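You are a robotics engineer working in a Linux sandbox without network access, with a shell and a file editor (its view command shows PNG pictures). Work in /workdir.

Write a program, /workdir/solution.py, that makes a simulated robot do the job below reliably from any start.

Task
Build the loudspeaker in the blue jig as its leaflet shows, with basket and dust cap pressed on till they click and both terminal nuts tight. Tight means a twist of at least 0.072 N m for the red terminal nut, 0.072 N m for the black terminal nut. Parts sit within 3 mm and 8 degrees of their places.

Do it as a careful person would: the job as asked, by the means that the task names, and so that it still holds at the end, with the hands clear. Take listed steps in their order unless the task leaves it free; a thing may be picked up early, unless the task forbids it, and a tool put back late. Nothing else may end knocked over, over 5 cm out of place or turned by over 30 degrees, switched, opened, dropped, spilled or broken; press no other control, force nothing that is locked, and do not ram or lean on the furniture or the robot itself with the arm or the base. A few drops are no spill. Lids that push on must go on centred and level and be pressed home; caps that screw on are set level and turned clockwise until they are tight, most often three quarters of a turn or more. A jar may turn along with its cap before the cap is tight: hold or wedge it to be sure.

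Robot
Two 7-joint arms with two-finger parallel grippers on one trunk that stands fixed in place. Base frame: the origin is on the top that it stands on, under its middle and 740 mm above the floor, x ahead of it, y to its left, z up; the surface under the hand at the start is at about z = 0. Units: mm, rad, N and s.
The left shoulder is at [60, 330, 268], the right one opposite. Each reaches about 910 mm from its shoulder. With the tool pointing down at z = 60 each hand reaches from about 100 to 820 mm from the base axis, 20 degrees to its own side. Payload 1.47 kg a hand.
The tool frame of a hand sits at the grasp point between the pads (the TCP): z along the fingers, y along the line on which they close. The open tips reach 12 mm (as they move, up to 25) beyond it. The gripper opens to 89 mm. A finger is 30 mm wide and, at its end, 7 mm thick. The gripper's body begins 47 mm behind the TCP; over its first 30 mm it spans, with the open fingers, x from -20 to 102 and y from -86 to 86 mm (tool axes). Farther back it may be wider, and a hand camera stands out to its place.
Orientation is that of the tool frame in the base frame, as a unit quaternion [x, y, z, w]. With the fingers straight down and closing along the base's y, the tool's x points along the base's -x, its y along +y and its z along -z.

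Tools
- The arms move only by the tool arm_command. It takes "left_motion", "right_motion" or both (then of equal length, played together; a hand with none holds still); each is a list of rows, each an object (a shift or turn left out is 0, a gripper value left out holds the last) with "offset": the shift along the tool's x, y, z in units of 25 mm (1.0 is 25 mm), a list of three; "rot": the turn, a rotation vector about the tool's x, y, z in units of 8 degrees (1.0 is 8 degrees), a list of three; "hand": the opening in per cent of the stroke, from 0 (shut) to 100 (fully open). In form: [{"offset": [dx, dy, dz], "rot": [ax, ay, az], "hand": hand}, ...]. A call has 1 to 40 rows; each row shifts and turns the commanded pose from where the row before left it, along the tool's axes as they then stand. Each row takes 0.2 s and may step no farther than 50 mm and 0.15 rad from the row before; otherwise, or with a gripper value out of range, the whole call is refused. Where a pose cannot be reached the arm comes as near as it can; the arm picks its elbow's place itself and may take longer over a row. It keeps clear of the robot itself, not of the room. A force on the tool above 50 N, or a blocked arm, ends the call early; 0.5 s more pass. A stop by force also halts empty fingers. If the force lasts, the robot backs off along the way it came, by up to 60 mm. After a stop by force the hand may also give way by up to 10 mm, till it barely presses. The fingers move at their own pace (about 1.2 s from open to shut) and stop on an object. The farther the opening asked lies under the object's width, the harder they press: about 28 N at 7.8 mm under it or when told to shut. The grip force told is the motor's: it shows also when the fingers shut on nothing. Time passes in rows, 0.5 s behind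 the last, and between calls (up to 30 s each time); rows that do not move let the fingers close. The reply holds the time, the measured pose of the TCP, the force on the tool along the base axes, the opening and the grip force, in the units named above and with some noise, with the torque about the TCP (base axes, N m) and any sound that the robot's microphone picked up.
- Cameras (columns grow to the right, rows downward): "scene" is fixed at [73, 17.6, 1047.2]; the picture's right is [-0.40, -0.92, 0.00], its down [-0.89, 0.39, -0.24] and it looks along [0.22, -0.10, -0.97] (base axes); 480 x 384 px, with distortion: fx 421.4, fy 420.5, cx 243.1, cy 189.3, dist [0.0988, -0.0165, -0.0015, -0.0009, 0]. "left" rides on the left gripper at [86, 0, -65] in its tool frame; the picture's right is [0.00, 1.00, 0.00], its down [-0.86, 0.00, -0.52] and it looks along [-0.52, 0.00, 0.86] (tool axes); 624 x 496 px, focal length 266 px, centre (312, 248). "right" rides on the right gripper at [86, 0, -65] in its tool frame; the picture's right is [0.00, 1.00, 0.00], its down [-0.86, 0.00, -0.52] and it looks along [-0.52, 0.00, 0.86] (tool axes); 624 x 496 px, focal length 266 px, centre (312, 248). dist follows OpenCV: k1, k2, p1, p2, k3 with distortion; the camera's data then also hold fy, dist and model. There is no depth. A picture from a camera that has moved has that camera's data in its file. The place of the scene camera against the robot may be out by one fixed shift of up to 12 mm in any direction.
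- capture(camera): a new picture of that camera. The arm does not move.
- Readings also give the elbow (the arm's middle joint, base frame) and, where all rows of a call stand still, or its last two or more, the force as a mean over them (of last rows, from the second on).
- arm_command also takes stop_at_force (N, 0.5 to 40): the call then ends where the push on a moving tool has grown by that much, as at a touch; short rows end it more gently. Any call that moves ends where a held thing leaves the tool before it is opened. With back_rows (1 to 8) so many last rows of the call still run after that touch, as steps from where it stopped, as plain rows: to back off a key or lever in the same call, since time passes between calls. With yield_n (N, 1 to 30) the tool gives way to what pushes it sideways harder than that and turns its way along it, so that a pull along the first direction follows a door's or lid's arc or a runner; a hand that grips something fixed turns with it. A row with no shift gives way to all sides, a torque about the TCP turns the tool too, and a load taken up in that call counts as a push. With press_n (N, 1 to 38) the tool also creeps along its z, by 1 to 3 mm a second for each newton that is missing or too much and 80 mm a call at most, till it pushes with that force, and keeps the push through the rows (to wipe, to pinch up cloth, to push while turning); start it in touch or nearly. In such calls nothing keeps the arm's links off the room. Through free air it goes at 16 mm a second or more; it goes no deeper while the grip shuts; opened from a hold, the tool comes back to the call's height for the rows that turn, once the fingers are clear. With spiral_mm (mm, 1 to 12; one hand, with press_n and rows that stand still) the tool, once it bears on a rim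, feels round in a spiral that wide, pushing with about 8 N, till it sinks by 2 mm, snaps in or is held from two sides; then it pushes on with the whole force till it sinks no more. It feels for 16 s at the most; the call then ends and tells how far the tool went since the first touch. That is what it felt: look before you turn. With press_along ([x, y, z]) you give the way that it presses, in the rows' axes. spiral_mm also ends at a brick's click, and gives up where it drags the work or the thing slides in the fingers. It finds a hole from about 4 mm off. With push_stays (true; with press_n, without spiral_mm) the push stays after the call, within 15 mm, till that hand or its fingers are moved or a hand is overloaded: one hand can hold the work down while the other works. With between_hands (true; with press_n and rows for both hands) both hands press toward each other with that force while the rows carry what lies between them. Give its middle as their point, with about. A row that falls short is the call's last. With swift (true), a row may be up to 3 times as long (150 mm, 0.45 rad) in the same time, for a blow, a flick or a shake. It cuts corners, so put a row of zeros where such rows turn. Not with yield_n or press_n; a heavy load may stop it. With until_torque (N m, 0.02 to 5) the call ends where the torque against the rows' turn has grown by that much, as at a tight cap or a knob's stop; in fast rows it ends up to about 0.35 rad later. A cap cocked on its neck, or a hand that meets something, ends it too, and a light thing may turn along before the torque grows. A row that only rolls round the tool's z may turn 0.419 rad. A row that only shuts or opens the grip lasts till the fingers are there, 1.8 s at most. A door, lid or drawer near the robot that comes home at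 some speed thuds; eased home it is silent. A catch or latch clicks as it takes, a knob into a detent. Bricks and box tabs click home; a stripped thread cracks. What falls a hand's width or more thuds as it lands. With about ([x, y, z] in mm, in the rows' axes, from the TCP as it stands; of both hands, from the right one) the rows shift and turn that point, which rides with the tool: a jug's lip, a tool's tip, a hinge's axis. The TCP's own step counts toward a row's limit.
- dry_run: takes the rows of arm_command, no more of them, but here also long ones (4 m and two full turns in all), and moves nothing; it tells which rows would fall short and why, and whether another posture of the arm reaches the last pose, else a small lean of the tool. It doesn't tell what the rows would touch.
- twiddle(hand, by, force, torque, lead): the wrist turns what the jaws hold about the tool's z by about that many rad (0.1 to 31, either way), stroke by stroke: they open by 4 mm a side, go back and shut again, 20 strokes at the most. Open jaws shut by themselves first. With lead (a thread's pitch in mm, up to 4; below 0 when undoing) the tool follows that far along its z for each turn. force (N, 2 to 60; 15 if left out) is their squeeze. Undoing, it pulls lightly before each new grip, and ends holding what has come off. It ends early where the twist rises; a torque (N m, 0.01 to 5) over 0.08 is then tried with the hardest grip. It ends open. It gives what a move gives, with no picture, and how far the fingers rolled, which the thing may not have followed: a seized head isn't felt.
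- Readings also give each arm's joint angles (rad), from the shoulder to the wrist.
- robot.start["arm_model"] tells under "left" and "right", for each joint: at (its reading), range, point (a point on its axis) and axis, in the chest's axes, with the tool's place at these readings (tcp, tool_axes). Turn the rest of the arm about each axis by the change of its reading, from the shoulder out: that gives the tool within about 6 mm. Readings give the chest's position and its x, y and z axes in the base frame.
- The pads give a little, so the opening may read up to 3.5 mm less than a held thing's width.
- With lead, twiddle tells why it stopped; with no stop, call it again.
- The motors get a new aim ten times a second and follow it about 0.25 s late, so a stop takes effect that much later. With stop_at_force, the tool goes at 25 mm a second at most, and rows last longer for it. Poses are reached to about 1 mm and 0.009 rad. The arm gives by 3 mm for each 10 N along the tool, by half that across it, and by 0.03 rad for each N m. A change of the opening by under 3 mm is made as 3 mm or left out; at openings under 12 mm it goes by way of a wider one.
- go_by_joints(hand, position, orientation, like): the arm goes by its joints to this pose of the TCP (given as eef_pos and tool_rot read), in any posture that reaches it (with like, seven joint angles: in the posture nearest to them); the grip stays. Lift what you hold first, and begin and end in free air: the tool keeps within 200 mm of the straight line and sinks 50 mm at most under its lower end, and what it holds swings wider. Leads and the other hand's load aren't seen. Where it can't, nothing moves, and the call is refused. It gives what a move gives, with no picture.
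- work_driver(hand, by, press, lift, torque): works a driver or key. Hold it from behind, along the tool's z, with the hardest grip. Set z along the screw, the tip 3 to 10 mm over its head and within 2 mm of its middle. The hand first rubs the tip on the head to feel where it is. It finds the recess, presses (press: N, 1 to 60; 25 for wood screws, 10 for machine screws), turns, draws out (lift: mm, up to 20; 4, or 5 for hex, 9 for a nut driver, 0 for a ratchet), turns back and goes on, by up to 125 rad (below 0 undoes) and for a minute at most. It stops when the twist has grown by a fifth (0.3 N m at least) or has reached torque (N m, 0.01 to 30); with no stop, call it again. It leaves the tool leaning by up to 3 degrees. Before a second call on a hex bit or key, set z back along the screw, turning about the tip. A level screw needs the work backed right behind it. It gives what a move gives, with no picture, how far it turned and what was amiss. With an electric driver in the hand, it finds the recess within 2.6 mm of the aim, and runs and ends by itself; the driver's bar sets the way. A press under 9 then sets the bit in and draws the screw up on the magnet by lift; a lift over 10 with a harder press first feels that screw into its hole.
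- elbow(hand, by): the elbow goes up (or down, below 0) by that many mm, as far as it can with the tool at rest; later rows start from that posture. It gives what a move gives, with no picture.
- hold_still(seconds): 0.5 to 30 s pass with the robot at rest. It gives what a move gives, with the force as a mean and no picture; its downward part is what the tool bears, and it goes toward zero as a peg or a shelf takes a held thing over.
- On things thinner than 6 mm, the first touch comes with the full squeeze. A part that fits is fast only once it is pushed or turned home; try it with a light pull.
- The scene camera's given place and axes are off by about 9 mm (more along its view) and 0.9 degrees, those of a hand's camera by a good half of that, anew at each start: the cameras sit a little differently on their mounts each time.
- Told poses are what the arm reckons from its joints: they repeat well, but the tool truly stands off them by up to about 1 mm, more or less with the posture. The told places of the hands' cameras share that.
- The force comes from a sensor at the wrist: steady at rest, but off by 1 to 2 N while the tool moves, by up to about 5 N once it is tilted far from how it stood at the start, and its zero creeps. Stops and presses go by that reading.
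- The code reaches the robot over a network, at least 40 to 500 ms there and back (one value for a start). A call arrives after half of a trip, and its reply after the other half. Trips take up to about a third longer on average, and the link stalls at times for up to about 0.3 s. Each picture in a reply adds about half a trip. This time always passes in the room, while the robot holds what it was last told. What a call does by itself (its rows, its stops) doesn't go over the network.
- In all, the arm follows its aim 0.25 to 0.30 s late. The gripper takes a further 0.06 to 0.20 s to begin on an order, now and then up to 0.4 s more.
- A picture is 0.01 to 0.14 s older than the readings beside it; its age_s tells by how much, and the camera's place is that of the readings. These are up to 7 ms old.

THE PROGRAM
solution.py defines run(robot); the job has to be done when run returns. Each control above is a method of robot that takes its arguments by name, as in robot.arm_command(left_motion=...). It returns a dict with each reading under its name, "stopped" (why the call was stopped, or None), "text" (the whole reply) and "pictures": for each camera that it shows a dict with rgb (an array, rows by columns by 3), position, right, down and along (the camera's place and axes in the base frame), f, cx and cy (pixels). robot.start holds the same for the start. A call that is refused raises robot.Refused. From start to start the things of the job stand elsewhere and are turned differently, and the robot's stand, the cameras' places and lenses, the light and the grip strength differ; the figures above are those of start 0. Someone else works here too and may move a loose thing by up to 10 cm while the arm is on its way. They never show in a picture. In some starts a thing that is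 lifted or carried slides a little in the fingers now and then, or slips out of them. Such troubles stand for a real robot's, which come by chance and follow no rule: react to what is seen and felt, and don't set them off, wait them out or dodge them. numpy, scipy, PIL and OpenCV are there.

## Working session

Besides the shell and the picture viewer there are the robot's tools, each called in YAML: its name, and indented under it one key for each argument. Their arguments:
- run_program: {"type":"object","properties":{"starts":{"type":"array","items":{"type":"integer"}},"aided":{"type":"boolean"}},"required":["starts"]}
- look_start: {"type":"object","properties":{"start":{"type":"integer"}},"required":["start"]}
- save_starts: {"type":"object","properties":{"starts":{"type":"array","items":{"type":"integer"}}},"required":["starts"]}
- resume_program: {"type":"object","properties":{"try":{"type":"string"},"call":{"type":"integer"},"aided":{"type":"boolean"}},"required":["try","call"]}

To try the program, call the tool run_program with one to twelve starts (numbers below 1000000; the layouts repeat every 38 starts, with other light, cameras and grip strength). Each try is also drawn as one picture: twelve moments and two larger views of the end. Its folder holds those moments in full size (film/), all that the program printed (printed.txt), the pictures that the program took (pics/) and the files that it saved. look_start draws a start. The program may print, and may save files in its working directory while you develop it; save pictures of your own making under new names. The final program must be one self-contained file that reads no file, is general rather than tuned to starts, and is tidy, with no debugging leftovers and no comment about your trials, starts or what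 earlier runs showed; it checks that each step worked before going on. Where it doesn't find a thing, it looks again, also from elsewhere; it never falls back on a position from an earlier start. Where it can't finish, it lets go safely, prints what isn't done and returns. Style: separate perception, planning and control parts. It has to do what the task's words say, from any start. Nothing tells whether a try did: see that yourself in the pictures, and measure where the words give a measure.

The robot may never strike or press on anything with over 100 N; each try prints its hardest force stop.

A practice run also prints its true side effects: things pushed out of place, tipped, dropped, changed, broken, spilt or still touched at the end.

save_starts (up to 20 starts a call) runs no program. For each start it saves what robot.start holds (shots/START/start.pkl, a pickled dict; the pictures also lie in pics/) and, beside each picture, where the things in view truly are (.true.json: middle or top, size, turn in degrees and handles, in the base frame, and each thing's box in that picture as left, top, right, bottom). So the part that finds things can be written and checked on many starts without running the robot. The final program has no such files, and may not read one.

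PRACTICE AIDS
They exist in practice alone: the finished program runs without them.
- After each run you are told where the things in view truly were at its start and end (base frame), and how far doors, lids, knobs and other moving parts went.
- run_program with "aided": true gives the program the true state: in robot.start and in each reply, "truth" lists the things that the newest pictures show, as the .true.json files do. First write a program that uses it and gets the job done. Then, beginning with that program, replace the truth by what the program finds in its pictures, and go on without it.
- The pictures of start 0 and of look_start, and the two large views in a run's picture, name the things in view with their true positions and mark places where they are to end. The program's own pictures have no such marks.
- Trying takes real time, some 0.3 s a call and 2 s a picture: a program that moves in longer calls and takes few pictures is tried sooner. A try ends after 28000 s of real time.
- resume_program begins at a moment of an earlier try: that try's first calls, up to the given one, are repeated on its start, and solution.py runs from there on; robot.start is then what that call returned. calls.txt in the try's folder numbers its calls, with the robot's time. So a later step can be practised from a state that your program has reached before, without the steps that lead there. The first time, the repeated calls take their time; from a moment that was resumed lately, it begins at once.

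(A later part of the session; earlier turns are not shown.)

```bash
cd /workdir && cat src/k_task.py src/h_arm.py
```

```text
# ======================================================================================
# Control: the job
# ======================================================================================

ATTEMPTS = 12
HARDEST_PRESS = 42.0
TIGHT = 0.13
NUT_PITCH = 0.8


class Builder(Handler):
    """Builds the loudspeaker with the right hand."""

    def __init__(self, robot):
        super().__init__(robot)
        self.done = set()

    def inspect(self, step, heights):
        """Checks that a part sits on its seat, at one of some heights above it. Measures it and the basket anew."""
        scene, thing = self.scene, self.scene.built[step]
        views = [self.look()]
        for _ in range(3):
            views += self.look_at(thing, [view.eye for view in views])
            for basket in [part for part in scene.built.values() if part.shape is BASKET and part is not thing]:
                fitted, support = refine(basket, views, scene.around(basket), 3, 1, 1)
                basket.pose = levelled(fitted, basket.place[2]) if support > GOOD_MATCH else basket.pose
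                print('  basket', step_between(scene.jig.pose, fitted.pose).round(1), round(support, 2))  # DEV
            for seat in [shift(z=height) @ seat_of(scene, step) for height in heights]:
                guess = Thing(step.shape, seat)
                fitted, support = refine(guess, views, scene.around(thing), 3, 2, 2, (5, 3, 2, 1.5, 1.5))
                print('  built', thing.shape, step_between(seat, fitted.pose).round(1), round(support, 2), sits(fitted, seat))  # DEV
                NOTE('built', fitted, views, scene.around(thing))  # DEV
                if (support > (FAINT_MATCH if step.shape is DUST_CAP else GOOD_MATCH) and sits(fitted, seat)
                        and (step.shape is not GASKET or evenly_tinted(fitted, views, scene.around(thing)))):
                    thing.pose = levelled(fitted, fitted.place[2] if step.shape in NUTS.values() else seat[2, 3])
                    return True
        return False

    def confirm(self, step, heights, fast=False):
        """Makes sure that a part sits on its seat. If it does not, it counts as loose again, unless it is fast."""
        if not self.inspect(step, heights) and not fast:
            self.done.discard(step)
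            self.lose(self.scene.built.pop(step))
            raise Trouble(f'the {step.shape} does not sit right')

    def check_work(self):
        """Makes sure that the basket, once it is on, still sits right in the jig."""
        if BASKET_STEP in self.done and not self.inspect(BASKET_STEP, [0]):
            self.done.discard(BASKET_STEP)
            raise Mishap('the work no longer sits in the jig')

    def fit(self, step):
        """Brings a part to its seat, unless it has fallen into it."""
        scene, seat = self.scene, shift(z=step.proud) @ seat_of(self.scene, step)
        goal = Thing(step.shape, seat)
        in_the_way = [thing for thing in scene.overhanging(goal, seat[2, 3] - 4) if thing.shape is not step.shape]
        self.clear_away(in_the_way, [goal])
        thing, self.arm.heard = self.search(step.shape), ''
        if sits(thing, shift(z=step.rest) @ seat_of(scene, step)):
            scene.loose.remove(thing)
        else:
            self.place(thing, step, seat)
        scene.built[step] = goal

    def place(self, thing, step, seat):
        """Puts a part on its seat. If its grip does not suit or it has slid, it is set down and taken anew."""
        seats = [shift(z=1.5) @ seat @ spin for spin in (ALL_ROUND if step.shape.round else ALL_ROUND[:1])]
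        lower = self.insert if step.central or step.shape is GASKET else self.slip_on

        def ways_for(load, least=0.3):
            return placings(self.planner, load, seats, self.arm.posture, least)

        for limit in (0.9, 1.0, 1.1, 1.2, 1.4, 1.6):
            if self.take(thing, ways_for):
                way = self.head_for(ways_for(self.scene.load, -0.5), f'fit the {step.shape}')
                if not self.load_has_slid(limit):
                    self.arm.heard = ''
                    lower(step, shift(z=-1.5) @ way.pose)
                    self.release(way)
                    return
                print(f'The {step.shape} has slid in the fingers.')
            self.set_aside()
            thing = self.search(step.shape)
        raise Trouble(f'no grip suits the {step.shape}')

    def insert(self, step, pose):
        """Lowers the hand to a pose. If the part catches on an edge, feels round for the way in.

        A part that clicks is on its seat even if the hand stands too high.
        """
        arm, end = self.arm, shift(z=-1.5 if step.central else 1.0) @ pose
        arm.glide(shift(z=step.mouth + 5) @ pose, stop_at_force=TOUCH)
        for _ in range(2):
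            arm.line(shift(z=arm.aim[2, 3] - end[2, 3] + 2) @ end)
            arm.line(end, 1.5, stop_at_force=TOUCH if step.central else 3)
            print('  seat', step_between(pose, arm.pose).round(1), arm.reading('contact_force'), bool(arm.reply['stopped']))  # DEV
            self.feel_load()
            if arm.pose[2, 3] - pose[2, 3] < (1.4 if step.central else 2.0) or clicked(arm.heard):
                return
        if step.central:
            arm.play([{}] * 2, press_n=6, spiral_mm=4)
            print('  spiral', step_between(pose, arm.pose).round(1), arm.reading('contact_force'))  # DEV
        if arm.pose[2, 3] - pose[2, 3] > 2.5 and not clicked(arm.heard):
            raise Trouble(f'the {step.shape} does not go in')

    def slip_on(self, step, pose):
        """Lowers the held part over its stud, trying spots round about while it stands on the stud's tip.

        The work tips under a light push, so depth proves nothing. Eased back, a part that is on stops bearing on the
        work while it is still below the tip; or it draws the work up with it.
        """
        arm, mouth = self.arm, shift(z=step.mouth - step.proud) @ pose
        arm.glide(shift(z=7) @ mouth, stop_at_force=TOUCH)
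        zero = arm.bearing()
        for side in (0 * UP, 0 * UP, *1.2 * toward(np.arange(0.0, 360, 60))):
            arm.line(shift(*side[:2], 3) @ mouth)
            arm.line(shift(*side[:2], -5.5) @ mouth, 1.5, stop_at_force=TOUCH)
            print('  stud', step_between(mouth, arm.pose).round(1)[:3], arm.reading('contact_force'), zero, bool(arm.reply['stopped']))  # DEV
            self.feel_load()
            while arm.aim[2, 3] < mouth[2, 3] + 2:
                arm.line(shift(z=1.5) @ arm.aim)
                if arm.bearing() - zero < (0.45 if arm.aim[2, 3] < mouth[2, 3] - 2 else -1.2):
                    print('  on', step_between(mouth, arm.pose).round(1)[:3], arm.reading('contact_force'))  # DEV
                    arm.line(shift(*side) @ pose, 1.5, stop_at_force=TOUCH)
                    return
                print('  eased', step_between(mouth, arm.pose).round(1)[:3], arm.reading('contact_force'))  # DEV
        raise Trouble(f'the {step.shape} does not go on its stud')

    def press_home(self, thing):
        """Presses on a part with the fingertips, straight down and ever harder, until it clicks.

        The load spreads open fingers a little. The opening asked follows that, or they would jerk back.
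        """
        arm, (opening, height) = self.arm, PRESS_SPOTS[thing.shape]
        yaws = heading(thing.place - self.planner.chain.shoulder) + np.array([0, 25, -25, 180])
        arm.set_opening(opening)
        ways = reaches_down(self.planner, thing.place + (height + 4) * UP, yaws, opening, arm.posture, [thing])
        pose = shift(z=self.overreach) @ self.head_for(ways, f'press on the {thing.shape}').pose
        arm.glide(pose, stop_at_force=TOUCH)
        zero = arm.reading('contact_force')
        arm.line(shift(z=-5) @ arm.aim, 0.25)
        for _ in range(25):
            force = arm.reading('contact_force') - zero
            print('  press', step_between(pose, arm.pose).round(1)[:3], force.round(1), arm.opening, arm.heard)  # DEV
            if clicked(arm.heard) or force[2] > HARDEST_PRESS:
                break
            sideways = 0.7 * (pose - arm.pose)[:3, 3] + 0.1 * force
            arm.line(shift(*sideways[:2], -1.5) @ arm.aim, 0.5, opening and arm.opening)
        arm.line(pose, 3, opening and (opening + arm.opening) / 2)
        arm.rise(30)
        if not clicked(arm.heard):
            raise Trouble(f'the {thing.shape} did not click')

    def screw_down(self, step):
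        """Runs a nut down its stud stroke by stroke, and tightens it."""
        arm, nut, grip = self.arm, self.scene.built[step], GRIPS[step.shape][0]
        seat = seat_of(self.scene, step)[:3, 3]
        tips = np.r_[(seat + nut.place)[:2] / 2, seat[2] + grip.height]
        ways = reaches_down(self.planner, tips, range(0, 360, 15), grip.width + 7, arm.posture, [nut], 1.0)
        arm.set_opening(grip.width + 7)
        way = self.head_for(sorted(ways, key=lambda way: way.posture[6]), f'turn the {nut.shape}')
        sweep = min(270.0, np.degrees(self.planner.chain.high[6] - way.posture[6]) - 5)
        stroke = [{'rot': [0, 0, sweep / 30 / 8], 'offset': [0, 0, 1.0 / 30 / 25]}] * 30
        snug = False
        for count in range(20):
            arm.glide(shift(z=max(nut.place[2] - seat[2], 0) / 2 + self.overreach) @ way.pose, stop_at_force=TOUCH)
            arm.set_opening(0)
            self.feel_nut(nut)
            tight = snug and self.tighten()
            snug = not snug and arm.play(stroke, until_torque=0.06, **({'press_n': 3} if count % 10 == 0 else {}))
            print('  stroke', round(sweep), step_between(way.pose, arm.pose).round(1), arm.reading('contact_force'), arm.reading('torque')[2], bool(snug), arm.heard)  # DEV
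            self.feel_nut(nut)
            nut.pose = shift(z=-NUT_PITCH * sweep / 360) @ nut.pose
            arm.set_opening(grip.width + 4.5)
            arm.rise(14)
            if tight:
                return
            arm.set_opening(way.opening)
            arm.swing(way.hover, way.posture)
        raise Trouble(f'the {nut.shape} does not get tight')

    def feel_nut(self, nut):
        """Checks that the fingers hold a nut. If they do not, lets go and checks that the work is still in the jig."""
        arm, width = self.arm, GRIPS[nut.shape][0].width
        if abs(arm.opening - width) > 3:
            arm.set_opening(FULL_OPENING if arm.opening > width else width)
            arm.rise(30)
            self.check_work()
            raise Trouble(f'the fingers missed the {nut.shape}')

    def tighten(self):
        """Turns the held nut on in small steps, until the wrist at rest feels that it is tight. Tells if it is."""
        arm = self.arm
        twists = [arm.reading('torque')[2]]
        while len(twists) < 24 and min(twists[-2:]) < TIGHT:
            arm.line(arm.aim @ turn(z=3))
            twists.append(arm.reading('torque')[2])
        print('  twists', np.array(twists))  # DEV
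        return min(twists[-2:]) >= TIGHT

    def do(self, step):
        """Carries out a step, or what is left of it."""
        print('  ---', step.shape, self.arm.reply['t'], self.robot.n)  # DEV
        if step not in self.scene.built:
            self.fit(step)
            self.confirm(step, [0 if clicked(self.arm.heard) else step.rest], fast=clicked(self.arm.heard))
        elif step.shape is not BASKET:
            self.confirm(step, {step.rest, step.rest / 2, 0})
        if step.shape in PRESS_SPOTS:
            self.press_home(self.scene.built[step])
        elif step.shape in NUTS.values():
            self.screw_down(step)
        if not step.rest or self.inspect(step, [0]):
            self.done.add(step)

    def check_over(self):
        """Looks at the finished work, and fits anew any gasket segment that has moved since it was laid."""
        for step in [step for step in STEPS[:-1] if step.shape is GASKET]:
            self.persist(self.do, step)
        self.check_work()

    def persist(self, action, *arguments):
        """Tries an action several times, and puts things in order between the tries."""
        for attempt in range(ATTEMPTS):
            try:
                if attempt or self.scene.load:
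                    self.empty_hand()
                if self.lost:
                    self.find_lost()
                elif attempt > 1:
                    self.check_work()
                return action(*arguments)
            except (Trouble, ValueError, IndexError, cv2.error) as trouble:
                print(f'Trouble: {trouble}.')
                if not isinstance(trouble, Trouble): print(_tb.format_exc())  # DEV
                if 'was not found' in str(trouble) and attempt > 3: break  # DEV
        raise Mishap('too many tries failed')

    def empty_hand(self):
        """Sets down what the hand still holds, or notes that it has dropped it, and lifts the hand."""
        arm, scene = self.arm, self.scene
        if self.holds():
            arm.back_out()
            self.set_aside()
            return
        if scene.load:
            self.lose(Thing(scene.load.shape, arm.pose @ scene.load.pose))
        elif arm.reading('finger_force') > 5:
            arm.set_opening(arm.opening + 5)
        scene.load = None
        arm.back_out()

    def withdraw(self):
        self.empty_hand()
        self.arm.travel(tool_pose(self.scene.jig.place * [0, 1, 0] + [340, 0, 260], 0))


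def clicked(sounds):
    return bool(re.search('snap|click', sounds))


def run(robot):
    builder = Builder(robot)
    try:
        builder.park_left_arm()
        builder.explore()
        builder.persist(builder.feel_table)
        print('  prepared', builder.scene.missing(), round(builder.overreach, 1), builder.arm.bias.round(1), step_between(CAMERA_MOUNT, builder.camera.mount).round(1))  # DEV
        for step in STEPS:
            builder.persist(builder.do, step)
        builder.check_over()
    except (Trouble, Mishap) as trouble:
        print(f'Giving up: {trouble}.')
    try:
        if builder.scene.jig:
            builder.persist(builder.withdraw)
    except Mishap:
        print('The hand could not be taken clear.')
    not_done = [step.shape.name for step in STEPS if step not in builder.done]
    print('Not done: ' + ', '.join(not_done) if not_done else 'The loudspeaker is built.')
# ======================================================================================
# Control: the arm
# ======================================================================================

TOUCH = 5.0


class Trouble(Exception):
    """A step did not go as planned."""


class NoWay(Trouble):
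    """The arm cannot get to a pose."""


class Mishap(Exception):
    """Something went wrong that another try will not mend."""


class Arm:
    """One arm and its camera. Its poses are given as the camera's pictures reckon them.

    `aim` is the pose last asked for, and `entry` is where the hand's last journey through free air ended.
    """

    def __init__(self, robot, side, scene):
        self.robot, self.side, self.reply = robot, side, robot.start
        self.planner = Planner(Chain(robot.start, side), scene)
        self.camera = Camera(robot.start['pictures'][side])
        self.bias, self.heard = np.zeros(3), ''
        self.aim = self.entry = self.pose

    def reading(self, name):
        return np.array(self.reply[f'{self.side}_{name}'], float)

    @property
    def pose(self):
        pose = shift(*self.reading('eef_pos') + self.bias)
        pose[:3, :3] = Rotation.from_quat(self.reading('tool_rot')).as_matrix()
        return pose

    @property
    def posture(self):
        return self.reading('joint angles')

    @property
    def opening(self):
        return float(self.reading('width'))

    @property
    def hand(self):
        return Hand(self.opening, self.planner.scene.load)

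    def view_in(self, reply):
        return View(reply['pictures'][self.side], self.camera, self.opening, self.reading('eef_pos'))

    def look(self):
        """Takes a picture once the arm has come to rest."""
        self.play([{}], self.aim)
        view = self.view_in(self.robot.capture(camera=self.side))
        change = (view.tool - self.pose)[:3, 3]
        self.bias, self.aim = self.bias + change, shift(*change) @ self.aim
        return view

    def bearing(self):
        """The upward force on the hand at rest."""
        self.play([{}] * 4, self.aim)
        return self.reading('contact_force')[2]

    def order(self, control, aim, **arguments):
        """Calls a control that leads to an aim (None if it is not known). Gives the reason if it was stopped."""
        try:
            self.reply = control(**arguments)
        except self.robot.Refused as refusal:
            raise NoWay(f'a move was refused: {refusal}') from None
        self.heard += str(self.reply.get('heard', ''))
        self.aim = self.pose if aim is None or self.reply['stopped'] else aim
        return self.reply['stopped']

    def play(self, rows, aim=None, **options):
        return self.order(self.robot.arm_command, aim, **{f'{self.side}_motion': rows}, **options)

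    def line(self, pose, stride=30.0, opening=None, **options):
        """Goes straight to a pose. Gives the reason if it was stopped."""
        start, step = self.aim, step_between(self.aim, pose)
        count = min(int(max(length(step[:3]) / stride, length(step[3:]) / 7)) + 1, 40)
        axes = [nudged(start, step * row / count)[:3, :3] for row in range(count)]
        rows = [{'offset': (step[:3] @ turned / count / 25).tolist(), 'rot': (step[3:] @ turned / count / 8).tolist()}
                for turned in axes]
        if opening:
            rows[0]['hand'] = 100 * opening / FULL_OPENING
        stopped = self.play(rows, pose, **options)
        if stopped and "on the row's line" in stopped:
            way = unit(step[:3])
            self.aim = shift(*way * (way @ (self.pose - pose)[:3, 3])) @ pose
        return stopped

    def glide(self, pose, stride=30.0, **options):
        """Goes straight to a pose, where nothing should be in the way."""
        for _ in range(2):
            stopped = self.line(pose, stride, **options)
            if stopped and (self.planner.scene.load or 'left the tool' not in stopped):
                raise Trouble(stopped.split(';')[0])
            if length((self.pose - pose)[:3, 3]) < 3:
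                return
            self.aim = self.pose
        raise Trouble('the hand fell short')

    def rise(self, least=0.0):
        """Lifts the hand, with what it holds, clear of whatever lies on the table."""
        self.glide(hover_over(self.aim, self.hand, UP, least), 15)

    def back_out(self):
        """Takes the hand back the way that it came in."""
        self.glide(shift(*(self.entry - self.aim)[:3, 3]) @ self.aim, 15)
        self.rise()

    def set_opening(self, opening):
        return self.play([{'hand': float(np.clip(100 * opening / FULL_OPENING, 0, 100))}], self.aim)

    def swing(self, pose, posture):
        """Goes to a pose by the joints. An arm that is blocked on the way goes back."""
        def go(pose, posture):
            stopped = self.order(self.robot.go_by_joints, pose, hand=self.side, like=posture.tolist(),
                                 position=(pose[:3, 3] - self.bias).tolist(),
                                 orientation=Rotation.from_matrix(pose[:3, :3]).as_quat().tolist())
            self.entry = self.aim
            return stopped

        start, stopped = (self.aim, self.posture), go(pose, posture)
        if stopped and 'blocked' in stopped:
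            go(*start)
            raise NoWay('the arm was blocked')
        if stopped:
            raise Trouble(stopped.split(';')[0])

    def travel(self, pose, posture=None):
        """Goes to a pose in free air, around whatever is in the way."""
        if posture is None:
            postures, found = self.planner.postures([[pose]])
            if not found[0]:
                raise NoWay('a pose is out of reach')
            posture = postures[0, 0]
        stop = None
        for attempt in range(3):
            route = self.planner.route(self.posture, posture, self.hand, barred=stop)
            if not route:
                break
            with contextlib.suppress(NoWay):
                for stop in route:
                    self.swing(pose if stop is route[-1] else self.planner.chain.tools(stop[None])[0], stop)
                return
            if attempt == 1:
                self.glide(self.planner.sidestep(self.posture, self.hand) @ self.aim)
        raise NoWay('there is no clear way for the arm')
```

```bash
cd /workdir && ./pr 049_start129 200 | tail -30; cat lg pr; ls runs/049_start129
```

```text
--- red collar 581.0 326
locate red collar [-0.3 0.1 -0.2] [459.2 -345.1 -0.2] 0.96
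down red collar lean 0 15 14.8 True [-0.2 0.1 0.1 0.1 0 0]
grip [0 0 0 0 0 0.] 0.0
load 14.8 [-0.3 -0.2 0] 0.3
stud [0 -0.2 -5.2] [0.2 0 0] 0.0 False
on [-0.3 -0.2 -4.2] [0.2 0.1 0]
basket [1.2 -0.7 28.6 -0.2 -0.3 0] 0.81
built red collar [0 -0.5 0.4 0.2 -0.6 0] 0.94 True
--- red nut 625.7 355
locate red nut [-0.1 0 -0.1] [321.4 -554.2 -0.1] 0.97
down red nut lean 0 20.5 20.9 True [-0.2 0.5 0.1 -0.2 0 0.2]
grip [-0.4 0 0] 0.84
load 20.9 [-0.2 0 0] 0.2
stud [-0.4 0 -3.3] [0.3 -0.2 0] 0.0 True
eased [-0.4 -0.1 -1.4] [0.2 -0.3 0.1]
eased [-0.4 -0.1 -0.3] [0.1 -0.1 -0.2]
eased [-0.3 -0.1 1.6] [0 0 0.]
eased [-0.3 0.2 2.6] [0.1 -0.1 -0.1]
stud [-0.1 0 -5.2] [0.2 -0.1 0] 0.0 False
on [-0.3 -0.1 -4.3] [0.3 -0.1 0.1]
basket [1.4 -0.3 28.6 0 -0.2 0.3] 0.76
built red nut [0 0.4 1 0.1 0.7 0] 0.91 True
stroke 270 [-0.2 0 2.7 -0.2 0.1 89.8] [-1.1 0.1 3.9] 0.02 False 
stroke 270 [-1 0.4 2.6 0.5 0.4 168.9] [0.7 -0.7 0.1] 0.01 True 
built basket [-1.4 3.5 -0.1 0.8 0.7 1.2] 0.25 True
built basket [-1.4 3.4 -0.5 0.6 0.4 -3] 0.28 True
built basket [-1.4 3.3 -0.3 0.3 0.5 -3] 0.27 True
Giving up: the work no longer sits in the jig.
Not done: basket, red nut, black nut, spider, cone, dust cap, gasket segment, gasket segment, gasket segment, gasket segment
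#!/bin/sh
# lg RUN FROM TO : compact call log
sed -E "s/\"right joints allow[^\"]*\",? ?//; s/'right_motion': //; s/'hand': 'right', //; s/'like': \[[^]]*\]//; s/'rot': \[-?0.0, -?0.0, -?0.0\]//; s/; the commanded pose[^'\"]*//; s/ \(right hand\)//; s/the force on the tool changed by as much as was asked/force/; s/arm_command/ac/; s/go_by_joints/gj/; s/\[[-0-9., ]*\] (\[[^0-9-].*|\[\])$/\1/; s/'offset': //; s/'head pan[^']*',? ?//; s/, /,/g" /workdir/runs/$1*/log.txt | awk -v a=${2:-0} -v b=${3:-99999} '$1+0>0{n=$1} n>=a&&n<=b' | grep -v -e ' capture ' -e 'ac {(1,{})}' | cut -c1-${4:-220}
#!/bin/sh
grep '^#' /workdir/runs/$1*/log.txt | sed -E 's/^# +//; s/ +/ /g; s/\[ /[/g; s/-0\. /0 /g; s/([0-9])\. /\1 /g; s/ \]/]/g; s/-0\.\]/0]/g; s/ 0 0 0\]/]/g' | cut -c1-${2:-170}
calls.txt
film
film.png
log.txt
pics
printed.txt
rec.pkl
solution.py
```

```bash
cd /workdir && ./lg 049_start129 395 430 420; tail -30 runs/049_start129/printed.txt | cut -c1-400
```

```text
395 ac {(1,{'hand': 30.934})} -> 683.9 [293.8,-409.8,180.3] [0.2,-0.1,0.0] [0.01,0.04,0.02] 27.5 0.1 []
396 gj {,'position': [308.8,-417.21,126.19]} -> 688.5 [308.7,-416.8,126.6] [0.2,-0.2,0.4] [0.02,0.04,0.02] 27.5 0.1 []
397 ac {(1,{[0.0,-0.0,0.648],}),'stop_at_force': 5.0} -> 689.8 [308.4,-417.5,110.1] [0.4,-0.2,0.2] [0.03,0.07,0.02] 27.5 0.0 []
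398 ac {(1,{'hand': 0.0})} -> 691.1 [308.2,-417.4,109.9] [0.2,-0.3,0.3] [0.02,0.06,0.02] 20.9 28.1 []
399 ac {(30,{'rot': [0.0,0.0,1.125],[0.0,0.0,0.001]}),'until_torque': 0.06,'press_n': 3} -> 698.2 [308.6,-417.2,108.9] [-1.1,0.1,3.9] [0.03,-0.07,0.02] 20.9 28.7 []
#   stroke 270 [-0.2  0.   2.7 -0.2  0.1 89.8] [-1.1  0.1  3.9] 0.02 False 
400 ac {(1,{'hand': 28.121})} -> 699.3 [308.6,-417.0,107.8] [0.1,-0.4,0.1] [0.05,0.03,0.02] 24.8 0.1 []
401 ac {(1,{[0.001,-0.002,-0.56],})} -> 700.2 [308.4,-417.1,122.5] [0.0,-0.4,0.0] [0.04,0.01,0.02] 24.8 0.0 []
402 ac {(1,{'hand': 30.934})} -> 701.6 [308.4,-417.2,122.3] [0.3,-0.3,0.3] [0.03,0.06,0.02] 28.1 0.0 []
403 gj {,'position': [308.8,-417.21,126.19]} -> 707.1 [308.8,-417.0,126.4] [0.4,-0.4,0.2] [0.04,0.07,0.02] 28.1 0.0 []
404 ac {(1,{[0.0,-0.0,0.66],}),'stop_at_force': 5.0} -> 708.5 [308.2,-417.8,109.9] [0.2,-0.3,0.0] [0.03,0.05,0.03] 28.1 0.1 []
405 ac {(1,{'hand': 0.0})} -> 709.8 [308.3,-417.7,110.0] [0.3,-0.2,0.4] [0.05,0.06,0.01] 20.9 27.7 []
406 ac {(30,{'rot': [0.0,0.0,1.125],[0.0,0.0,0.001]}),'until_torque': 0.06} -> 714.9 [307.8,-416.8,108.8] [0.7,-0.7,0.1] [-0.01,0.18,0.01] 20.3 28.2 ['stops so far: 1,the hardest at 50 N','stopped in row 23: the force on the tool passed its limit at 50 N (the readings are from after the stop)']
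#   stroke 270 [ 0.7 -0.7  0.1] 0.01 True 
407 ac {(1,{'hand': 28.121})} -> 716.0 [307.9,-416.8,109.8] [0.4,-0.3,0.4] [0.03,0.08,0.02] 24.5 0.1 ['stops so far: 1,the hardest at 50 N']
408 ac {(1,{[-0.001,0.004,-0.56],})} -> 716.9 [307.7,-417.4,123.6] [0.4,-0.3,0.4] [0.03,0.07,0.02] 24.5 0.0 ['stops so far: 1,the hardest at 50 N']
409 ac {(1,{'hand': 30.934})} -> 718.3 [307.7,-417.5,123.5] [0.5,-0.2,0.3] [0.01,0.08,0.02] 27.5 0.1 ['stops so far: 1,the hardest at 50 N']
410 gj {,'position': [308.8,-417.21,126.19]} -> 722.4 [308.9,-416.8,126.4] [0.3,-0.3,0.1] [0.04,0.06,0.02] 27.5 0.0 ['stops so far: 1,the hardest at 50 N']
411 ac {(1,{[0.0,-0.0,0.672],}),'stop_at_force': 5.0} -> 723.7 [309.1,-417.4,109.7] [0.3,-0.3,0.3] [0.04,0.07,0.03] 27.5 0.0 ['stops so far: 1,the hardest at 50 N']
412 ac {(1,{'hand': 0.0})} -> 725.2 [309.0,-417.4,109.7] [0.3,-0.3,0.3] [0.03,0.06,0.02] 0.0 22.6 ['stops so far: 1,the hardest at 50 N']
413 ac {(1,{'hand': 23.06})} -> 726.7 [309.0,-417.4,109.7] [0.2,-0.3,0.3] [0.03,0.05,0.03] 20.9 0.1 ['stops so far: 1,the hardest at 50 N']
414 ac {(2,{[0.0,0.0,-0.6],})} -> 727.7 [309.2,-417.1,139.6] [0.1,-0.5,0.3] [0.06,0.04,0.02] 20.9 0.0 ['stops so far: 1,the hardest at 50 N']
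417 gj {,'position': [379.17,-449.99,151.56]} -> 731.7 [379.5,-450.4,151.7] [0.2,-0.5,0.7] [0.05,0.04,0.02] 20.9 0.1 ['stops so far: 1,the hardest at 50 N']
#   built basket [-1.4  3.5 -0.1  0.8  0.7  1.2] 0.25 True
420 gj {,'position': [377.6,-421.18,151.04]} -> 736.7 [377.5,-420.8,150.9] [0.4,-0.5,0.0] [0.07,0.08,0.02] 20.9 0.0 ['stops so far: 1,the hardest at 50 N']
#   built basket [-1.4  3.4 -0.5  0.6  0.4 -3. ] 0.28 True
423 gj {,'position': [401.33,-425.45,151.21]} -> 741.2 [401.0,-425.4,151.1] [0.0,-0.4,0.4] [0.05,0.02,0.02] 20.9 0.1 ['stops so far: 1,the hardest at 50 N']
#   built basket [-1.4  3.3 -0.3  0.3  0.5 -3. ] 0.27 True
# Giving up: the work no longer sits in the jig.
426 ac {(1,{[0.02,-0.013,-0.004],})} -> 744.1 [401.4,-426.1,151.0] [0.1,-0.5,0.5] [0.05,0.04,0.02] 20.9 0.1 ['stops so far: 1,the hardest at 50 N']
427 ac {(1,{[0.0,0.0,0.0],})} -> 745.0 [401.4,-425.9,151.0] [0.2,-0.5,0.4] [0.05,0.05,0.02] 20.9 0.1 ['stops so far: 1,the hardest at 50 N']
428 gj {,'position': [340.69,-434.97,259.92]} -> 749.0 [340.8,-435.4,260.4] [0.3,-0.5,0.4] [0.06,0.06,0.02] 20.9 0.0 ['stops so far: 1,the hardest at 50 N']
# Not done: basket,red nut,black nut,spider,cone,dust cap,gasket segment,gasket segment,gasket segment,gasket segment
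Trouble: stopped in row 4 (right hand): the force on the tool changed by as much as was asked.
Giving up: the work no longer sits in the jig.
Not done: basket, red nut, black nut, spider, cone, dust cap, gasket segment, gasket segment, gasket segment, gasket segment
cpu 116
```

```bash
cd /workdir && cat src/b_models.py
```

```text
# ======================================================================================
# Models of the things
# ======================================================================================


def line_edge(start, end, spacing):
    """Points along a straight edge, each with the edge's direction, as rows of six."""
    points = spaced(start, end, spacing)
    return np.c_[points, np.tile(unit(np.subtract(end, start)), (len(points), 1))]


class Lathe:
    """A solid of revolution about an upright axis. Its profile of (r, z) runs anticlockwise."""

    CELL = 0.1

    def __init__(self, paint, profile, at=(0.0, 0.0), arc=180.0):
        self.paint, self.arc, self.at = paint, arc, np.array([*at, 0.0])
        self.profile = np.array(profile, float)
        self.sides = list(zip(self.profile, np.roll(self.profile, -1, 0)))
        cells = np.round(self.profile / self.CELL).astype(np.int32) + [0, 1]
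        section = np.zeros(cells.max(0)[::-1] + 2, np.uint8)
        self.section = cv2.erode(cv2.fillPoly(section, [cells], 1), None).astype(bool)

    def contains(self, points):
        x, y, z = np.moveaxis(points - self.at, -1, 0)
        rows = np.clip(z / self.CELL + 1.5, 0, self.section.shape[0] - 1).astype(int)
        columns = np.minimum(np.sqrt(x * x + y * y) / self.CELL + 0.5, self.section.shape[1] - 1)
        inside = self.section[rows, columns.astype(int)]
        return inside if self.arc >= 180 else inside & (np.abs(y) < x * np.tan(np.radians(self.arc)))

    def point(self, corner, angle):
        return self.at + corner[0] * toward(angle) + corner[1] * UP

    def circle(self, corner, spacing):
        angles = spaced(-self.arc, self.arc, np.degrees(spacing / corner[0]))
        return np.c_[self.point(corner, angles), toward(angles + 90)]

    def edges(self, eye, spacing):
        """Its creases, and the lines where its curved sides turn away from the eye."""
        found = [self.circle(corner, spacing) for corner in self.profile if corner[0] > 0]
        eye = eye - self.at
        for start, end in self.sides:
            out, up = end - start
            angles = [-self.arc, self.arc] if self.arc < 180 else []
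            if abs(up) > 1 and start[0] + end[0] > 0:
                cosine = (start[0] + (eye[2] - start[1]) * out / up) / max(length(eye[:2]), 1e-6)
                if abs(cosine) < 1:
                    angles += [wrap(heading(eye) + side * np.degrees(np.arccos(cosine))) for side in (1, -1)]
            found += [line_edge(self.point(start, angle), self.point(end, angle), spacing)
                      for angle in angles if abs(angle) <= self.arc]
        return np.vstack(found)

    def skin(self, spacing):
        return np.vstack([self.circle(corner, spacing)[:, :3] for start, end in self.sides
                          for corner in [start, *spaced(start, end, spacing)] if corner[0] > 0])


class Box:
    """A cuboid between two corners, which are given in the frame of a pose."""

    def __init__(self, paint, low, high, pose=np.eye(4)):
        self.paint = paint
        self.half = np.abs(np.subtract(high, low)) / 2
        self.pose = pose @ shift(*np.add(low, high) / 2)

    def contains(self, points):
        return (np.abs(carry(inverse(self.pose), points)) < self.half - 0.05).all(-1)

    def distance(self, points):
        beyond = np.abs(carry(inverse(self.pose), points)) - self.half
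        return length(np.maximum(beyond, 0)) + np.minimum(beyond.max(-1), 0)

    def hides(self, eye, points, margin):
        eye, points = carry(inverse(self.pose), eye), carry(inverse(self.pose), points)
        faces = np.array([-self.half - margin, self.half + margin])[:, None]
        crossings = (faces - eye) / (points - eye + 1e-9)
        enters, leaves = crossings.min(0).max(-1), crossings.max(0).min(-1)
        return np.maximum(enters, 0) < np.minimum(leaves, 1)

    def edges(self, eye, spacing):
        corners = [np.array(signs) for signs in itertools.product((-1, 1), repeat=3)]
        return np.vstack([line_edge(*carry(self.pose, [a * self.half, b * self.half]), spacing)
                          for a, b in itertools.combinations(corners, 2) if (a != b).sum() == 1])

    def skin(self, spacing):
        axes = [np.linspace(-1, 1, int(2 * half / spacing) + 2) for half in self.half]
        grid = np.stack(np.meshgrid(*axes), -1).reshape(-1, 3)
        return carry(self.pose, grid[np.abs(grid).max(1) == 1] * self.half)


class Post:
    """An upright cylinder that stands on the table."""

    def __init__(self, at, radius, height):
        self.at, self.radius, self.height = np.array(at, float), radius, height

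    def distance(self, points):
        return np.maximum(length(points[..., :2] - self.at) - self.radius, points[..., 2] - self.height)

    def hides(self, eye, points, margin):
        rays = points - eye
        nearest = rays[:, :2] @ (self.at - eye[:2]) / (length(rays[:, :2]) ** 2 + 1e-9)
        under_top = (self.height - eye[2]) / np.minimum(rays[:, 2], -1e-9)
        return self.distance(eye + rays * np.clip(np.maximum(nearest, under_top), 0, 1)[:, None]) < margin


class Shape:
    """The union of some solids. It stands on z = 0."""

    def __init__(self, name, solids, round_=True):
        self.name, self.solids, self.round = name, solids, round_
        rough = np.vstack([solid.skin(8.0) for solid in solids])
        self.radius, self.height = length(rough[:, :2]).max(), rough[:, 2].max()
        self.spacing = max(0.8, self.radius / 22)
        skins = [solid.skin(1.5 * self.spacing) for solid in solids]
        self.skin = np.vstack(skins)
        self.skin_paints = np.repeat([solid.paint for solid in solids], [len(skin) for skin in skins])
        self.bounds = np.array([self.skin.min(0) - 0.5, self.skin.max(0) + 0.5])

    def __repr__(self):
        return self.name

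    def trace(self, eye, points):
        """For rays from the eye through the points: the paint first met ('' for none), and how far off."""
        rays = unit(points - eye)
        crossings = (self.bounds[:, None] - eye) / (rays + 1e-9)
        enters, leaves = crossings.min(0).max(-1), crossings.max(0).min(-1)
        depths = np.linspace(enters, leaves, int(np.clip((leaves - enters).max() / 0.4, 8, 110)), axis=1)
        samples = eye + rays[:, None] * depths[..., None]
        paints, nearest = np.full(len(points), '', self.skin_paints.dtype), np.full(len(points), np.inf)
        for solid in self.solids:
            depth = np.where(solid.contains(samples), depths, np.inf).min(1)
            paints[depth < nearest] = solid.paint
            nearest = np.minimum(nearest, depth)
        return paints, nearest

    def visible_edges(self, eye):
        """Edge points that the eye sees, their directions, and whether the paint changes across them."""
        edges = np.vstack([solid.edges(eye, self.spacing) for solid in self.solids])
        points, along = edges[:, :3], edges[:, 3:]
        across = 0.45 * unit(np.cross(along, points - eye))
        (left, left_depth), (right, right_depth) = (self.trace(eye, points + side * across) for side in (1, -1))
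        depth = length(points - eye)
        seen = (np.maximum(left_depth, right_depth) > depth - 0.6) & (np.minimum(left_depth, right_depth) > depth - 6)
        return points[seen], along[seen], (left != right)[seen]


def tube(paint, inner, outer, bottom, top, **where):
    return Lathe(paint, [(inner, bottom), (outer, bottom), (outer, top), (inner, top)], **where)


def pin(radius, bottom, top, point, at):
    """A steel pin with a pointed end."""
    profile = [(0, bottom), (radius, bottom), (radius, top - point), (1.5, top), (0, top)]
    return Lathe('steel', profile, at)


def collar(paint):
    return Shape(f'{paint} collar', [tube(paint, 3.0, 7.5, 0, 8)])


def nut(paint):
    profile = [(2.5, 0), (6.1, 0), (6.1, 2), (10.15, 2), (10.15, 12), (2.5, 12)]
    return Shape(f'{paint} nut', [Lathe(paint, profile)])


STUDS = {'red': (-78.0, 18.0), 'black': (-78.0, -18.0)}
GASKET_RADIUS = 55.9

POLE_PLATE = Shape('pole plate', [Lathe('steel', [
    (0, 0), (28, 0), (28, 5), (15.5, 5), (15.5, 6.7), (14.3, 8), (9, 8), (9, 21), (8, 22), (0, 22)])])
COPPER_RING = Shape('copper ring', [Lathe('copper', [
    (10.3, 0), (13, 0), (13, 5.7), (10.3, 5.7), (9.6, 5), (9.6, 0.7)])])
MAGNET = Shape('ring magnet', [tube('black', 16.1, 28.9, 0, 12)])
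TOP_PLATE = Shape('top plate', [Lathe('brass', [
    (11.8, 0), (15, 0), (15, 2), (27, 2), (27, 7), (14.4, 7), (14.4, 11), (12.4, 11), (11.8, 10.4)])])
BASKET = Shape('basket', [
    Lathe('steel', [(15, 0), (32.5, 0), (32.5, 14), (31, 14), (29.6, 12.8), (29.6, 12), (23.3, 12), (23.3, 3),
                    (15, 3)]),
    Lathe('steel', [(48, 36), (64, 36), (64, 43), (62, 43), (61, 42), (61, 40.5), (56.5, 40.5), (56.5, 39),
                    (48.5, 39)]),
    *(Box('steel', (0, -7, -1), (31, 7, 1), turn(z=yaw) @ shift(31.5, 0, 11) @ turn(y=-53))
      for yaw in range(45, 360, 90)),
    Box('wood', (-90, -29.5, 35.5), (-62, 29.5, 38.7)),
    *(pin(2.4, 38.7, 57.3, 1.5, at) for at in STUDS.values())], round_=False)
COLLARS = {paint: collar(paint) for paint in STUDS}
NUTS = {paint: nut(paint) for paint in STUDS}
SPIDER = Shape('spider', [Lathe('amber', [(11.5, 0), (28.8, 0), (28.8, 1.6), (14, 2), (14, 7.8), (11.5, 7.8)])])
CONE = Shape('cone', [
    Lathe('black', [(10.4, 24.5), (44, 44), (56, 44), (56, 45.3), (50.5, 45.3), (48.5, 48), (45.5, 48),
                    (43, 45.3), (10.4, 26.5)]),
    tube('copper', 9.8, 11, 0, 42.5)])
DUST_CAP = Shape('dust cap', [Lathe('black', [
    (0, 0), (14.9, 0), (14.9, 6), (12.6, 9.6), (9, 12.2), (4.6, 13.6), (0, 14)])])
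GASKET = Shape('gasket segment', [tube('grey', 51.3, 60.5, 0, 9, at=(-GASKET_RADIUS, 0), arc=40)], round_=False)
JIG = Shape('jig', [
    Box('blue', (-93.4, -51.4, 0), (45.7, 51.4, 6)), tube('blue', 29.3, 33.7, 6, 9),
    *(pin(4.5, 6, 76, 5, (-77, side * 35.3)) for side in (1, -1))], round_=False)
JIG_REVERSED = flat(-48, 0, 0, 180)
CONE_STAND = Shape('cone stand', [Box('wood', (-35, -35, 0), (35, 35, 8)), tube('wood', 0, 8.5, 8, 24)], round_=False)
LEAFLET = Shape('leaflet', [Box('paper', (0, -210, -2), (326, 210, 0), shift(z=1.5) @ turn(y=-54))], round_=False)


@dataclass(eq=False)
class Thing:
    shape: Shape
    pose: np.ndarray

    @property
    def place(self):
        return self.pose[:3, 3]

    @property
    def middle(self):
        return carry(self.pose, UP * self.shape.height / 2)

    @property
    def lowest(self):
        return self.skin()[:, 2].min()

    @property
    def highest(self):
        return self.skin()[:, 2].max()

    def skin(self):
        return carry(self.pose, self.shape.skin)

    def contains(self, points):
        points = carry(inverse(self.pose), points)
        return np.any([solid.contains(points) for solid in self.shape.solids], 0)

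    def may_meet(self, eye, rays):
        return length(np.cross(rays, self.middle - eye)) < np.hypot(self.shape.radius, self.shape.height / 2)

    def overlaps(self, other):
        """Whether it takes up the same room as another thing, and does not just rest on it."""
        raised = Thing(self.shape, shift(z=1.5) @ self.pose)
        near = apart(self.pose, other.pose) < self.shape.radius + other.shape.radius
        return near and max(raised.contains(other.skin()).mean(), other.contains(raised.skin()).mean()) > 0.12

    def turned_over(self):
        return Thing(self.shape, self.pose @ shift(z=self.shape.height) @ turn(x=180))

    def on_rim(self):
        """A round thing, stood on the table like a wheel."""
        hub = flat(*self.middle[:2], self.shape.radius, heading(self.pose[:3, 2])) @ turn(y=90)
        return Thing(self.shape, hub @ shift(z=-self.shape.height / 2))


@dataclass(eq=False)
class Load(Thing):
    """A thing in the hand, with its pose in the tool frame and its width between the fingers."""
    width: float


REVERSIBLE = (COPPER_RING, MAGNET, TOP_PLATE, GASKET, *COLLARS.values())
WHEELS = (COPPER_RING, MAGNET, *COLLARS.values(), *NUTS.values())
RIGHT_FOOT, RIGHT_COLUMN = Post((60, -330), 64, 14), Post((60, -330), 49, 320)
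LEFT_ARM_PARKED = [Post((60, 330), 80, 600), Box('white', (25, 185, 200), (145, 330, 470)),
                   Box('white', (-60, 230, 470), (520, 560, 750)), Box('white', (370, 380, 380), (600, 600, 750))]
MAST = [Post((0, 0), 50, 50), Post((0, 0), 40, 95), Box('black', (-90, -28, 90), (85, 28, 130)),
        Box('black', (-32, -22, 0), (22, 22, 900), shift(-24, 0, 117) @ turn(y=-7))]
FULL_OPENING = 88.9
CAMERA_MOUNT = shift(86, 0, -65) @ turn(y=-31.15) @ turn(z=90)


def along_arc(degrees):
    """The pose that slides a gasket segment along itself."""
    return shift(-GASKET_RADIUS) @ turn(z=degrees) @ shift(GASKET_RADIUS)


def tool_pose(place, yaw, pitch=0.0):
    """Fingers down, with the camera on the side that the yaw points to. Pitch lowers that side."""
    return shift(*place) @ turn(z=yaw) @ turn(y=pitch) @ turn(x=180)


def tip_reach(opening):
    """How far the fingertips stand beyond the TCP. They swing on links of 55 mm."""
    return np.sqrt(55.0 ** 2 - (opening / 2 - 9) ** 2) - 29.9


def finger_boxes(opening):
    """Pad, rib, pivot and knuckle of each finger, in the tool frame."""
    tips = [turn(z=side) @ shift(0, opening / 2, tip_reach(opening)) for side in (0, 180)]
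    corners = [((-15.5, 0, -38), (15.5, 7, 0)), ((-10, 7, -38), (10, 13, -6)),
               ((-14, 0, -55), (14, 24, -35)), ((-9, 10, -85), (9, 55 - opening / 7, -50))]
    return [Box('black', low, high, tip) for low, high in corners for tip in tips]


# The gripper's body and the camera, in the tool frame.
HAND_BODY = [Box('white', (-34, -54, -150), (34, 54, -47)), Box('black', (-58, -18, -125), (-30, 18, -80)),
             Box('black', (-14, -14, -30), (14, 14, 0), CAMERA_MOUNT)]
```

```bash
cd /workdir && for r in 038_start103 038_start104 042_start104; do echo == $r; grep -n -B14 "passed its limit" runs/$r/log.txt | head -16 | sed -E "s/\"right joints allow[^\"]*\",? ?//; s/'right_motion': //; s/'hand': 'right', //; s/'like': \[[^]]*\]//" | cut -c1-330; ./pr $r | grep -n -e stroke -e "built red nut" | head -12; done
```

```text
== 038_start103
518-395 arm_command {(1, {})} -> 804.1 [424.8, -343.7, 189.8] [-0.3, 0.1, -2.2] [-0.11, 0.0, 0.02] 88.3 0.0 [-0.768, -0.4, 0.686, 2.461, 0.293, 1.016, -1.592] ['head pan, tilt: [-0.265, 1.073]']
519-396 capture 86
520-397 go_by_joints {'position': [253.28, -343.74, 300.19], } -> 809.8 [253.7, -343.7, 299.3] [0.0, -0.2, -2.6] [0.19, 0.0, -0.01] 88.8 0.0 [-0.106, -1.025, 0.017, 2.585, 0.019, 1.583, 1.733] ['head pan, tilt: [-0.265, 1.073]']
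521-398 arm_command {(1, {})} -> 811.0 [253.7, -343.7, 299.1] [0.0, -0.2, -2.2] [0.12, -0.06, 0.01] 88.8 0.0 [-0.106, -1.025, 0.019, 2.585, 0.019, 1.583, 1.731] ['head pan, tilt: [-0.265, 1.073]']
522-399 capture 87
523-400 go_by_joints {'position': [349.58, -259.46, 333.68], } -> 813.4 [350.5, -258.1, 332.8] [-0.1, 0.0, -2.6] [0.18, -0.02, -0.02] 88.8 0.1 [-0.368, -0.686, 0.419, 2.272, 0.262, 1.52, 1.775] ['head pan, tilt: [-0.265, 1.073]']
524-401 go_by_joints {'position': [321.73, -129.77, 335.56], } -> 815.6 [321.8, -129.3, 335.5] [-0.1, 0.0, -2.3] [0.03, 0.08, 0.01] 88.8 0.1 [0.25, -0.546, 0.284, 2.215, 0.178, 1.445, 0.897] ['head pan, tilt: [-0.265, 1.073]']
525-402 go_by_joints {'position': [233.43, -7.43, 323.5], } -> 817.7 [233.2, -7.2, 322.4] [0.0, -0.1, -2.3] [-0.1, 0.04, 0.02] 88.8 0.1 [0.867, -0.398, 0.154, 2.157, 0.098, 1.368, 0.016] ['head pan, tilt: [-0.265, 1.073]']
526-403 go_by_joints {'position': [82.36, 74.51, 299.6], } -> 819.9 [82.2, 74.3, 299.0] [-0.1, 0.1, -1.4] [-0.11, -0.03, 0.03] 88.8 0.0 [1.464, -0.251, 0.047, 2.098, 0.01, 1.295, -0.85] ['head pan, tilt: [-0.265, 1.073]']
527-404 arm_command {(1, {})} -> 821.1 [82.4, 74.3, 299.0] [0.0, -0.1, -2.1] [-0.08, -0.07, 0.02] 88.8 0.0 [1.463, -0.248, 0.049, 2.094, 0.009, 1.297, -0.85] ['head pan, tilt: [-0.265, 1.073]']
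528-405 capture 88
529-406 go_by_joints {'position': [82.6, 74.15, 189.88], } -> 824.4 [56.9, 71.5, 275.0] [-2.6, -5.0, 0.7] [0.31, -0.07, 0.33] 88.8 0.0 [1.532, -0.278, 0.047, 2.199, 0.002, 1.192, -0.171] ['the left upper arm leant on something, up to 62 N', 'head pan, tilt: [-0.265, 1.073]', 'hardest press of base, trunk or arm so far: 56 N', 's
530-407 go_by_joints {'position': [424.05, 74.15, 189.88], } -> 826.1 [71.6, 71.5, 269.5] [-1.1, -6.1, 0.8] [0.24, -0.01, 0.2] 88.8 0.0 [1.525, -0.271, 0.017, 2.206, 0.0, 1.183, -0.278] ['the left upper arm leant on something, up to 49 N', 'head pan, tilt: [-0.265, 1.073]', 'hardest press of base, trunk or arm so far: 56 N', 'st
531-408 go_by_joints {'position': [461.53, -26.04, 224.88], } -> 827.5 [70.0, 70.4, 266.6] [-2.6, -4.8, -0.3] [0.25, -0.08, 0.15] 88.3 0.1 [1.508, -0.267, 0.038, 2.21, 0.003, 1.185, -0.236] ['the left upper arm leant on something, up to 38 N', 'head pan, tilt: [-0.265, 1.073]', 'hardest press of base, trunk or arm so far: 56 N',
532:409 go_by_joints {'position': [291.66, 88.53, 256.3], } -> 829.3 [70.3, 69.3, 261.7] [-0.1, -1.1, -2.7] [-0.07, -0.02, 0.03] 88.3 0.1 [1.489, -0.251, 0.054, 2.204, 0.007, 1.194, -0.187] ['the left upper arm leant on something, up to 48 N', 'head pan, tilt: [-0.265, 1.073]', 'hardest press of base, trunk or arm so far: 56 N',
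--
99:built red nut [0.1 0 0.8] 0.85 True
100:stroke 270 [-0.7 0.8 3 -0.1 0 89.7] [-2.8 -0.5 3.6] 0.02 False 
101:stroke 270 [-0.5 -0.3 4.5 -0.1 0.5 89.8] [-1.4 -3.2 -0.1] 0.03 False 
102:stroke 270 [-0.1 0 3.6 0.1 -0.1 90.1] [-0.1 -0.1 -0.6] 0.02 False thud
106:built red nut [-4 -3 0.6 -0.3 0.3 0] 0.26 False
107:built red nut [-2.1 -3 0.1 -0.2 0.1 0] 0.18 False
108:built red nut [-2.6 -3.1 -1.2] 0.17 False
110:built red nut [-3.5 -3.7 -0.3 0.4 -0.2 0] 0.16 False
111:built red nut [-1.7 -3.2 0 -0.2 -0.5 0] 0.12 False
112:built red nut [-2 -3.2 -1.6 0.1 -0.2 0] 0.14 False
114:built red nut [-4 -3.1 0.6 -0.2 0.7 0] 0.15 False
115:built red nut [-4.3 -2.8 -0.6] 0.14 False
== 038_start104
381-292 arm_command {(1, {'hand': 28.121})} -> 467.5 [307.2, -116.8, 109.8] [-0.8, 0.1, -0.4] [-0.01, -0.1, 0.0] 24.4 0.1 [-0.543, -0.873, 1.248, 2.641, 0.955, 1.101, 1.299] []
382-293 arm_command {(1, {'offset': [-0.002, -0.003, -0.56], 'rot': [0.0, 0.0, 0.0]})} -> 468.4 [306.8, -117.2, 122.3] [-0.8, 0.2, -0.6] [-0.01, -0.1, 0.0] 24.4 0.1 [-0.532, -0.88, 1.204, 2.625, 0.916, 1.145, 1.311] []
383-294 arm_command {(1, {'hand': 30.934})} -> 469.7 [306.9, -117.2, 122.3] [-0.6, 0.1, -0.6] [0.0, -0.08, 0.0] 27.6 0.0 [-0.534, -0.88, 1.204, 2.623, 0.916, 1.145, 1.311] []
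384-295 go_by_joints {'position': [307.35, -117.19, 126.54], } -> 475.3 [307.4, -117.3, 126.3] [-0.8, 0.3, -0.5] [-0.03, -0.09, 0.0] 27.6 0.0 [0.063, -0.41, 0.663, 2.681, 0.342, 0.82, -2.957] []
385-296 arm_command {(1, {'offset': [0.0, -0.0, 0.622], 'rot': [0.0, 0.0, 0.0]}), 'stop_at_force': 5.0} -> 476.6 [307.5, -117.3, 111.4] [-0.6, 0.0, -0.3] [0.02, -0.09, 0.0] 27.6 0.0 [0.056, -0.368, 0.681, 2.7, 0.333, 0.761, -2.943] []
386-297 arm_command {(1, {'hand': 0.0})} -> 478.0 [307.4, -117.3, 111.2] [-0.7, -0.1, -0.4] [0.01, -0.08, 0.0] 20.5 27.8 [0.056, -0.368, 0.681, 2.702, 0.333, 0.761, -2.943] []
387-298 arm_command {(30, {'rot': [0.0, 0.0, 1.125], 'offset': [0.0, 0.0, 0.001]}), 'until_torque': 0.06} -> 485.1 [307.2, -116.5, 111.0] [-1.4, 0.3, -0.2] [0.0, -0.06, -0.02] 20.5 27.7 [-0.62, -1.051, 1.281, 2.618, 1.061, 1.257, 1.215] []
388-#   stroke 270 [-0.2  0.7  4.5 -0.3 -0.  90.1] [-1.4  0.3 -0.2] -0.02 False 
389-299 arm_command {(1, {'hand': 28.121})} -> 486.1 [307.3, -116.5, 111.0] [-0.7, 0.3, -0.4] [-0.03, -0.08, 0.0] 24.4 0.1 [-0.62, -1.049, 1.281, 2.618, 1.061, 1.255, 1.216] []
390-300 arm_command {(1, {'offset': [0.002, -0.001, -0.56], 'rot': [0.0, 0.0, 0.0]})} -> 487.0 [307.2, -116.9, 125.2] [-0.8, 0.3, -0.6] [-0.03, -0.1, 0.0] 24.4 0.0 [-0.606, -1.054, 1.232, 2.606, 1.023, 1.286, 1.229] []
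391-301 arm_command {(1, {'hand': 30.934})} -> 488.3 [307.2, -117.0, 125.0] [-0.7, 0.4, -0.6] [-0.04, -0.09, 0.0] 27.6 0.1 [-0.607, -1.054, 1.234, 2.606, 1.023, 1.286, 1.229] []
392-302 go_by_joints {'position': [307.35, -117.19, 126.54], } -> 493.8 [307.3, -117.4, 126.7] [-0.8, 0.3, -0.6] [-0.04, -0.1, 0.0] 27.6 0.1 [0.077, -0.408, 0.649, 2.683, 0.335, 0.82, -2.951] []
393-303 arm_command {(1, {'offset': [0.0, -0.0, 0.646], 'rot': [0.0, 0.0, 0.0]}), 'stop_at_force': 5.0} -> 495.1 [307.6, -116.9, 110.7] [-0.9, 0.3, -0.4] [-0.03, -0.12, 0.0] 27.6 0.0 [0.068, -0.361, 0.668, 2.702, 0.325, 0.756, -2.937] []
394-304 arm_command {(1, {'hand': 0.0})} -> 496.4 [307.6, -116.8, 110.7] [-0.8, 0.1, -0.2] [-0.02, -0.13, 0.0] 20.5 28.2 [0.07, -0.361, 0.668, 2.702, 0.325, 0.756, -2.937] []
395:305 arm_command {(30, {'rot': [0.0, 0.0, 1.125], 'offset': [0.0, 0.0, 0.001]}), 'until_torque': 0.06} -> 498.4 [305.9, -115.7, 110.9] [-0.7, 0.3, -0.6] [-0.03, -0.07, 0.0] 0.0 21.8 [-0.11, -0.426, 0.855, 2.693, 0.463, 0.794, -2.098] ['heard: thud', 'stops so far: 1, the hardest at 50 N', 'stopped in row 8 (right hand): the f
88:built red nut [0.1 -0.2 1 -0.5 0.3 0] 0.88 True
89:stroke 270 [-0.1 0.5 3.3 0 -0.4 90] [-3.5 1.2 2.9] 0.02 False 
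90:stroke 270 [-0.2 0.7 4.5 -0.3 0 90.1] [-1.4 0.3 -0.2] -0.02 False 
91:stroke 270 [-1.5 1.5 4.4 0.1 0.4 -54.2] [-0.7 0.3 -0.6] 0.0 True thud
95:built red nut [3.9 2.6 -0.9 0.4 0 0] 0.31 False
96:built red nut [3.8 3.3 -1.2 0 0.2 0] 0.3 False
97:built red nut [-1.3 1.2 -0.1 0.1 0.5 0] 0.26 True
99:built red nut [-1.3 1 1 0 -0.3 0] 0.33 True
100:built red nut [-1.3 1.1 -0.8 -0.2 -0.2 0] 0.31 True
101:built red nut [-1 1.2 -1.4 0.4 -0.2 0] 0.27 True
103:built red nut [-1.4 1 0.9] 0.23 True
104:built red nut [-1.3 1 -0.8 -0.3 -0.2 0] 0.23 True
== 042_start104
98:built red nut [0.1 -0.3 1.1 -0.1 -0.1 0] 0.9 True
99:stroke 270 [-0.1 0.3 1.2 0 -0.4 89.5] [-2 -0.2 2.8] -0.01 False 
100:stroke 270 [-0.3 -0.5 1.9 0 -0.1 89.8] [-0.2 -0.9 -0.6] -0.01 False 
101:stroke 270 [-0.2 0.2 2 0.3 0 90] [-0.5 -0.2 -0.5] 0.0 False 
102:stroke 270 [0.4 0.6 2.6 -0.1 -0.3 112.8] [-0.8 -0.2 -0.3] -0.01 True 
```

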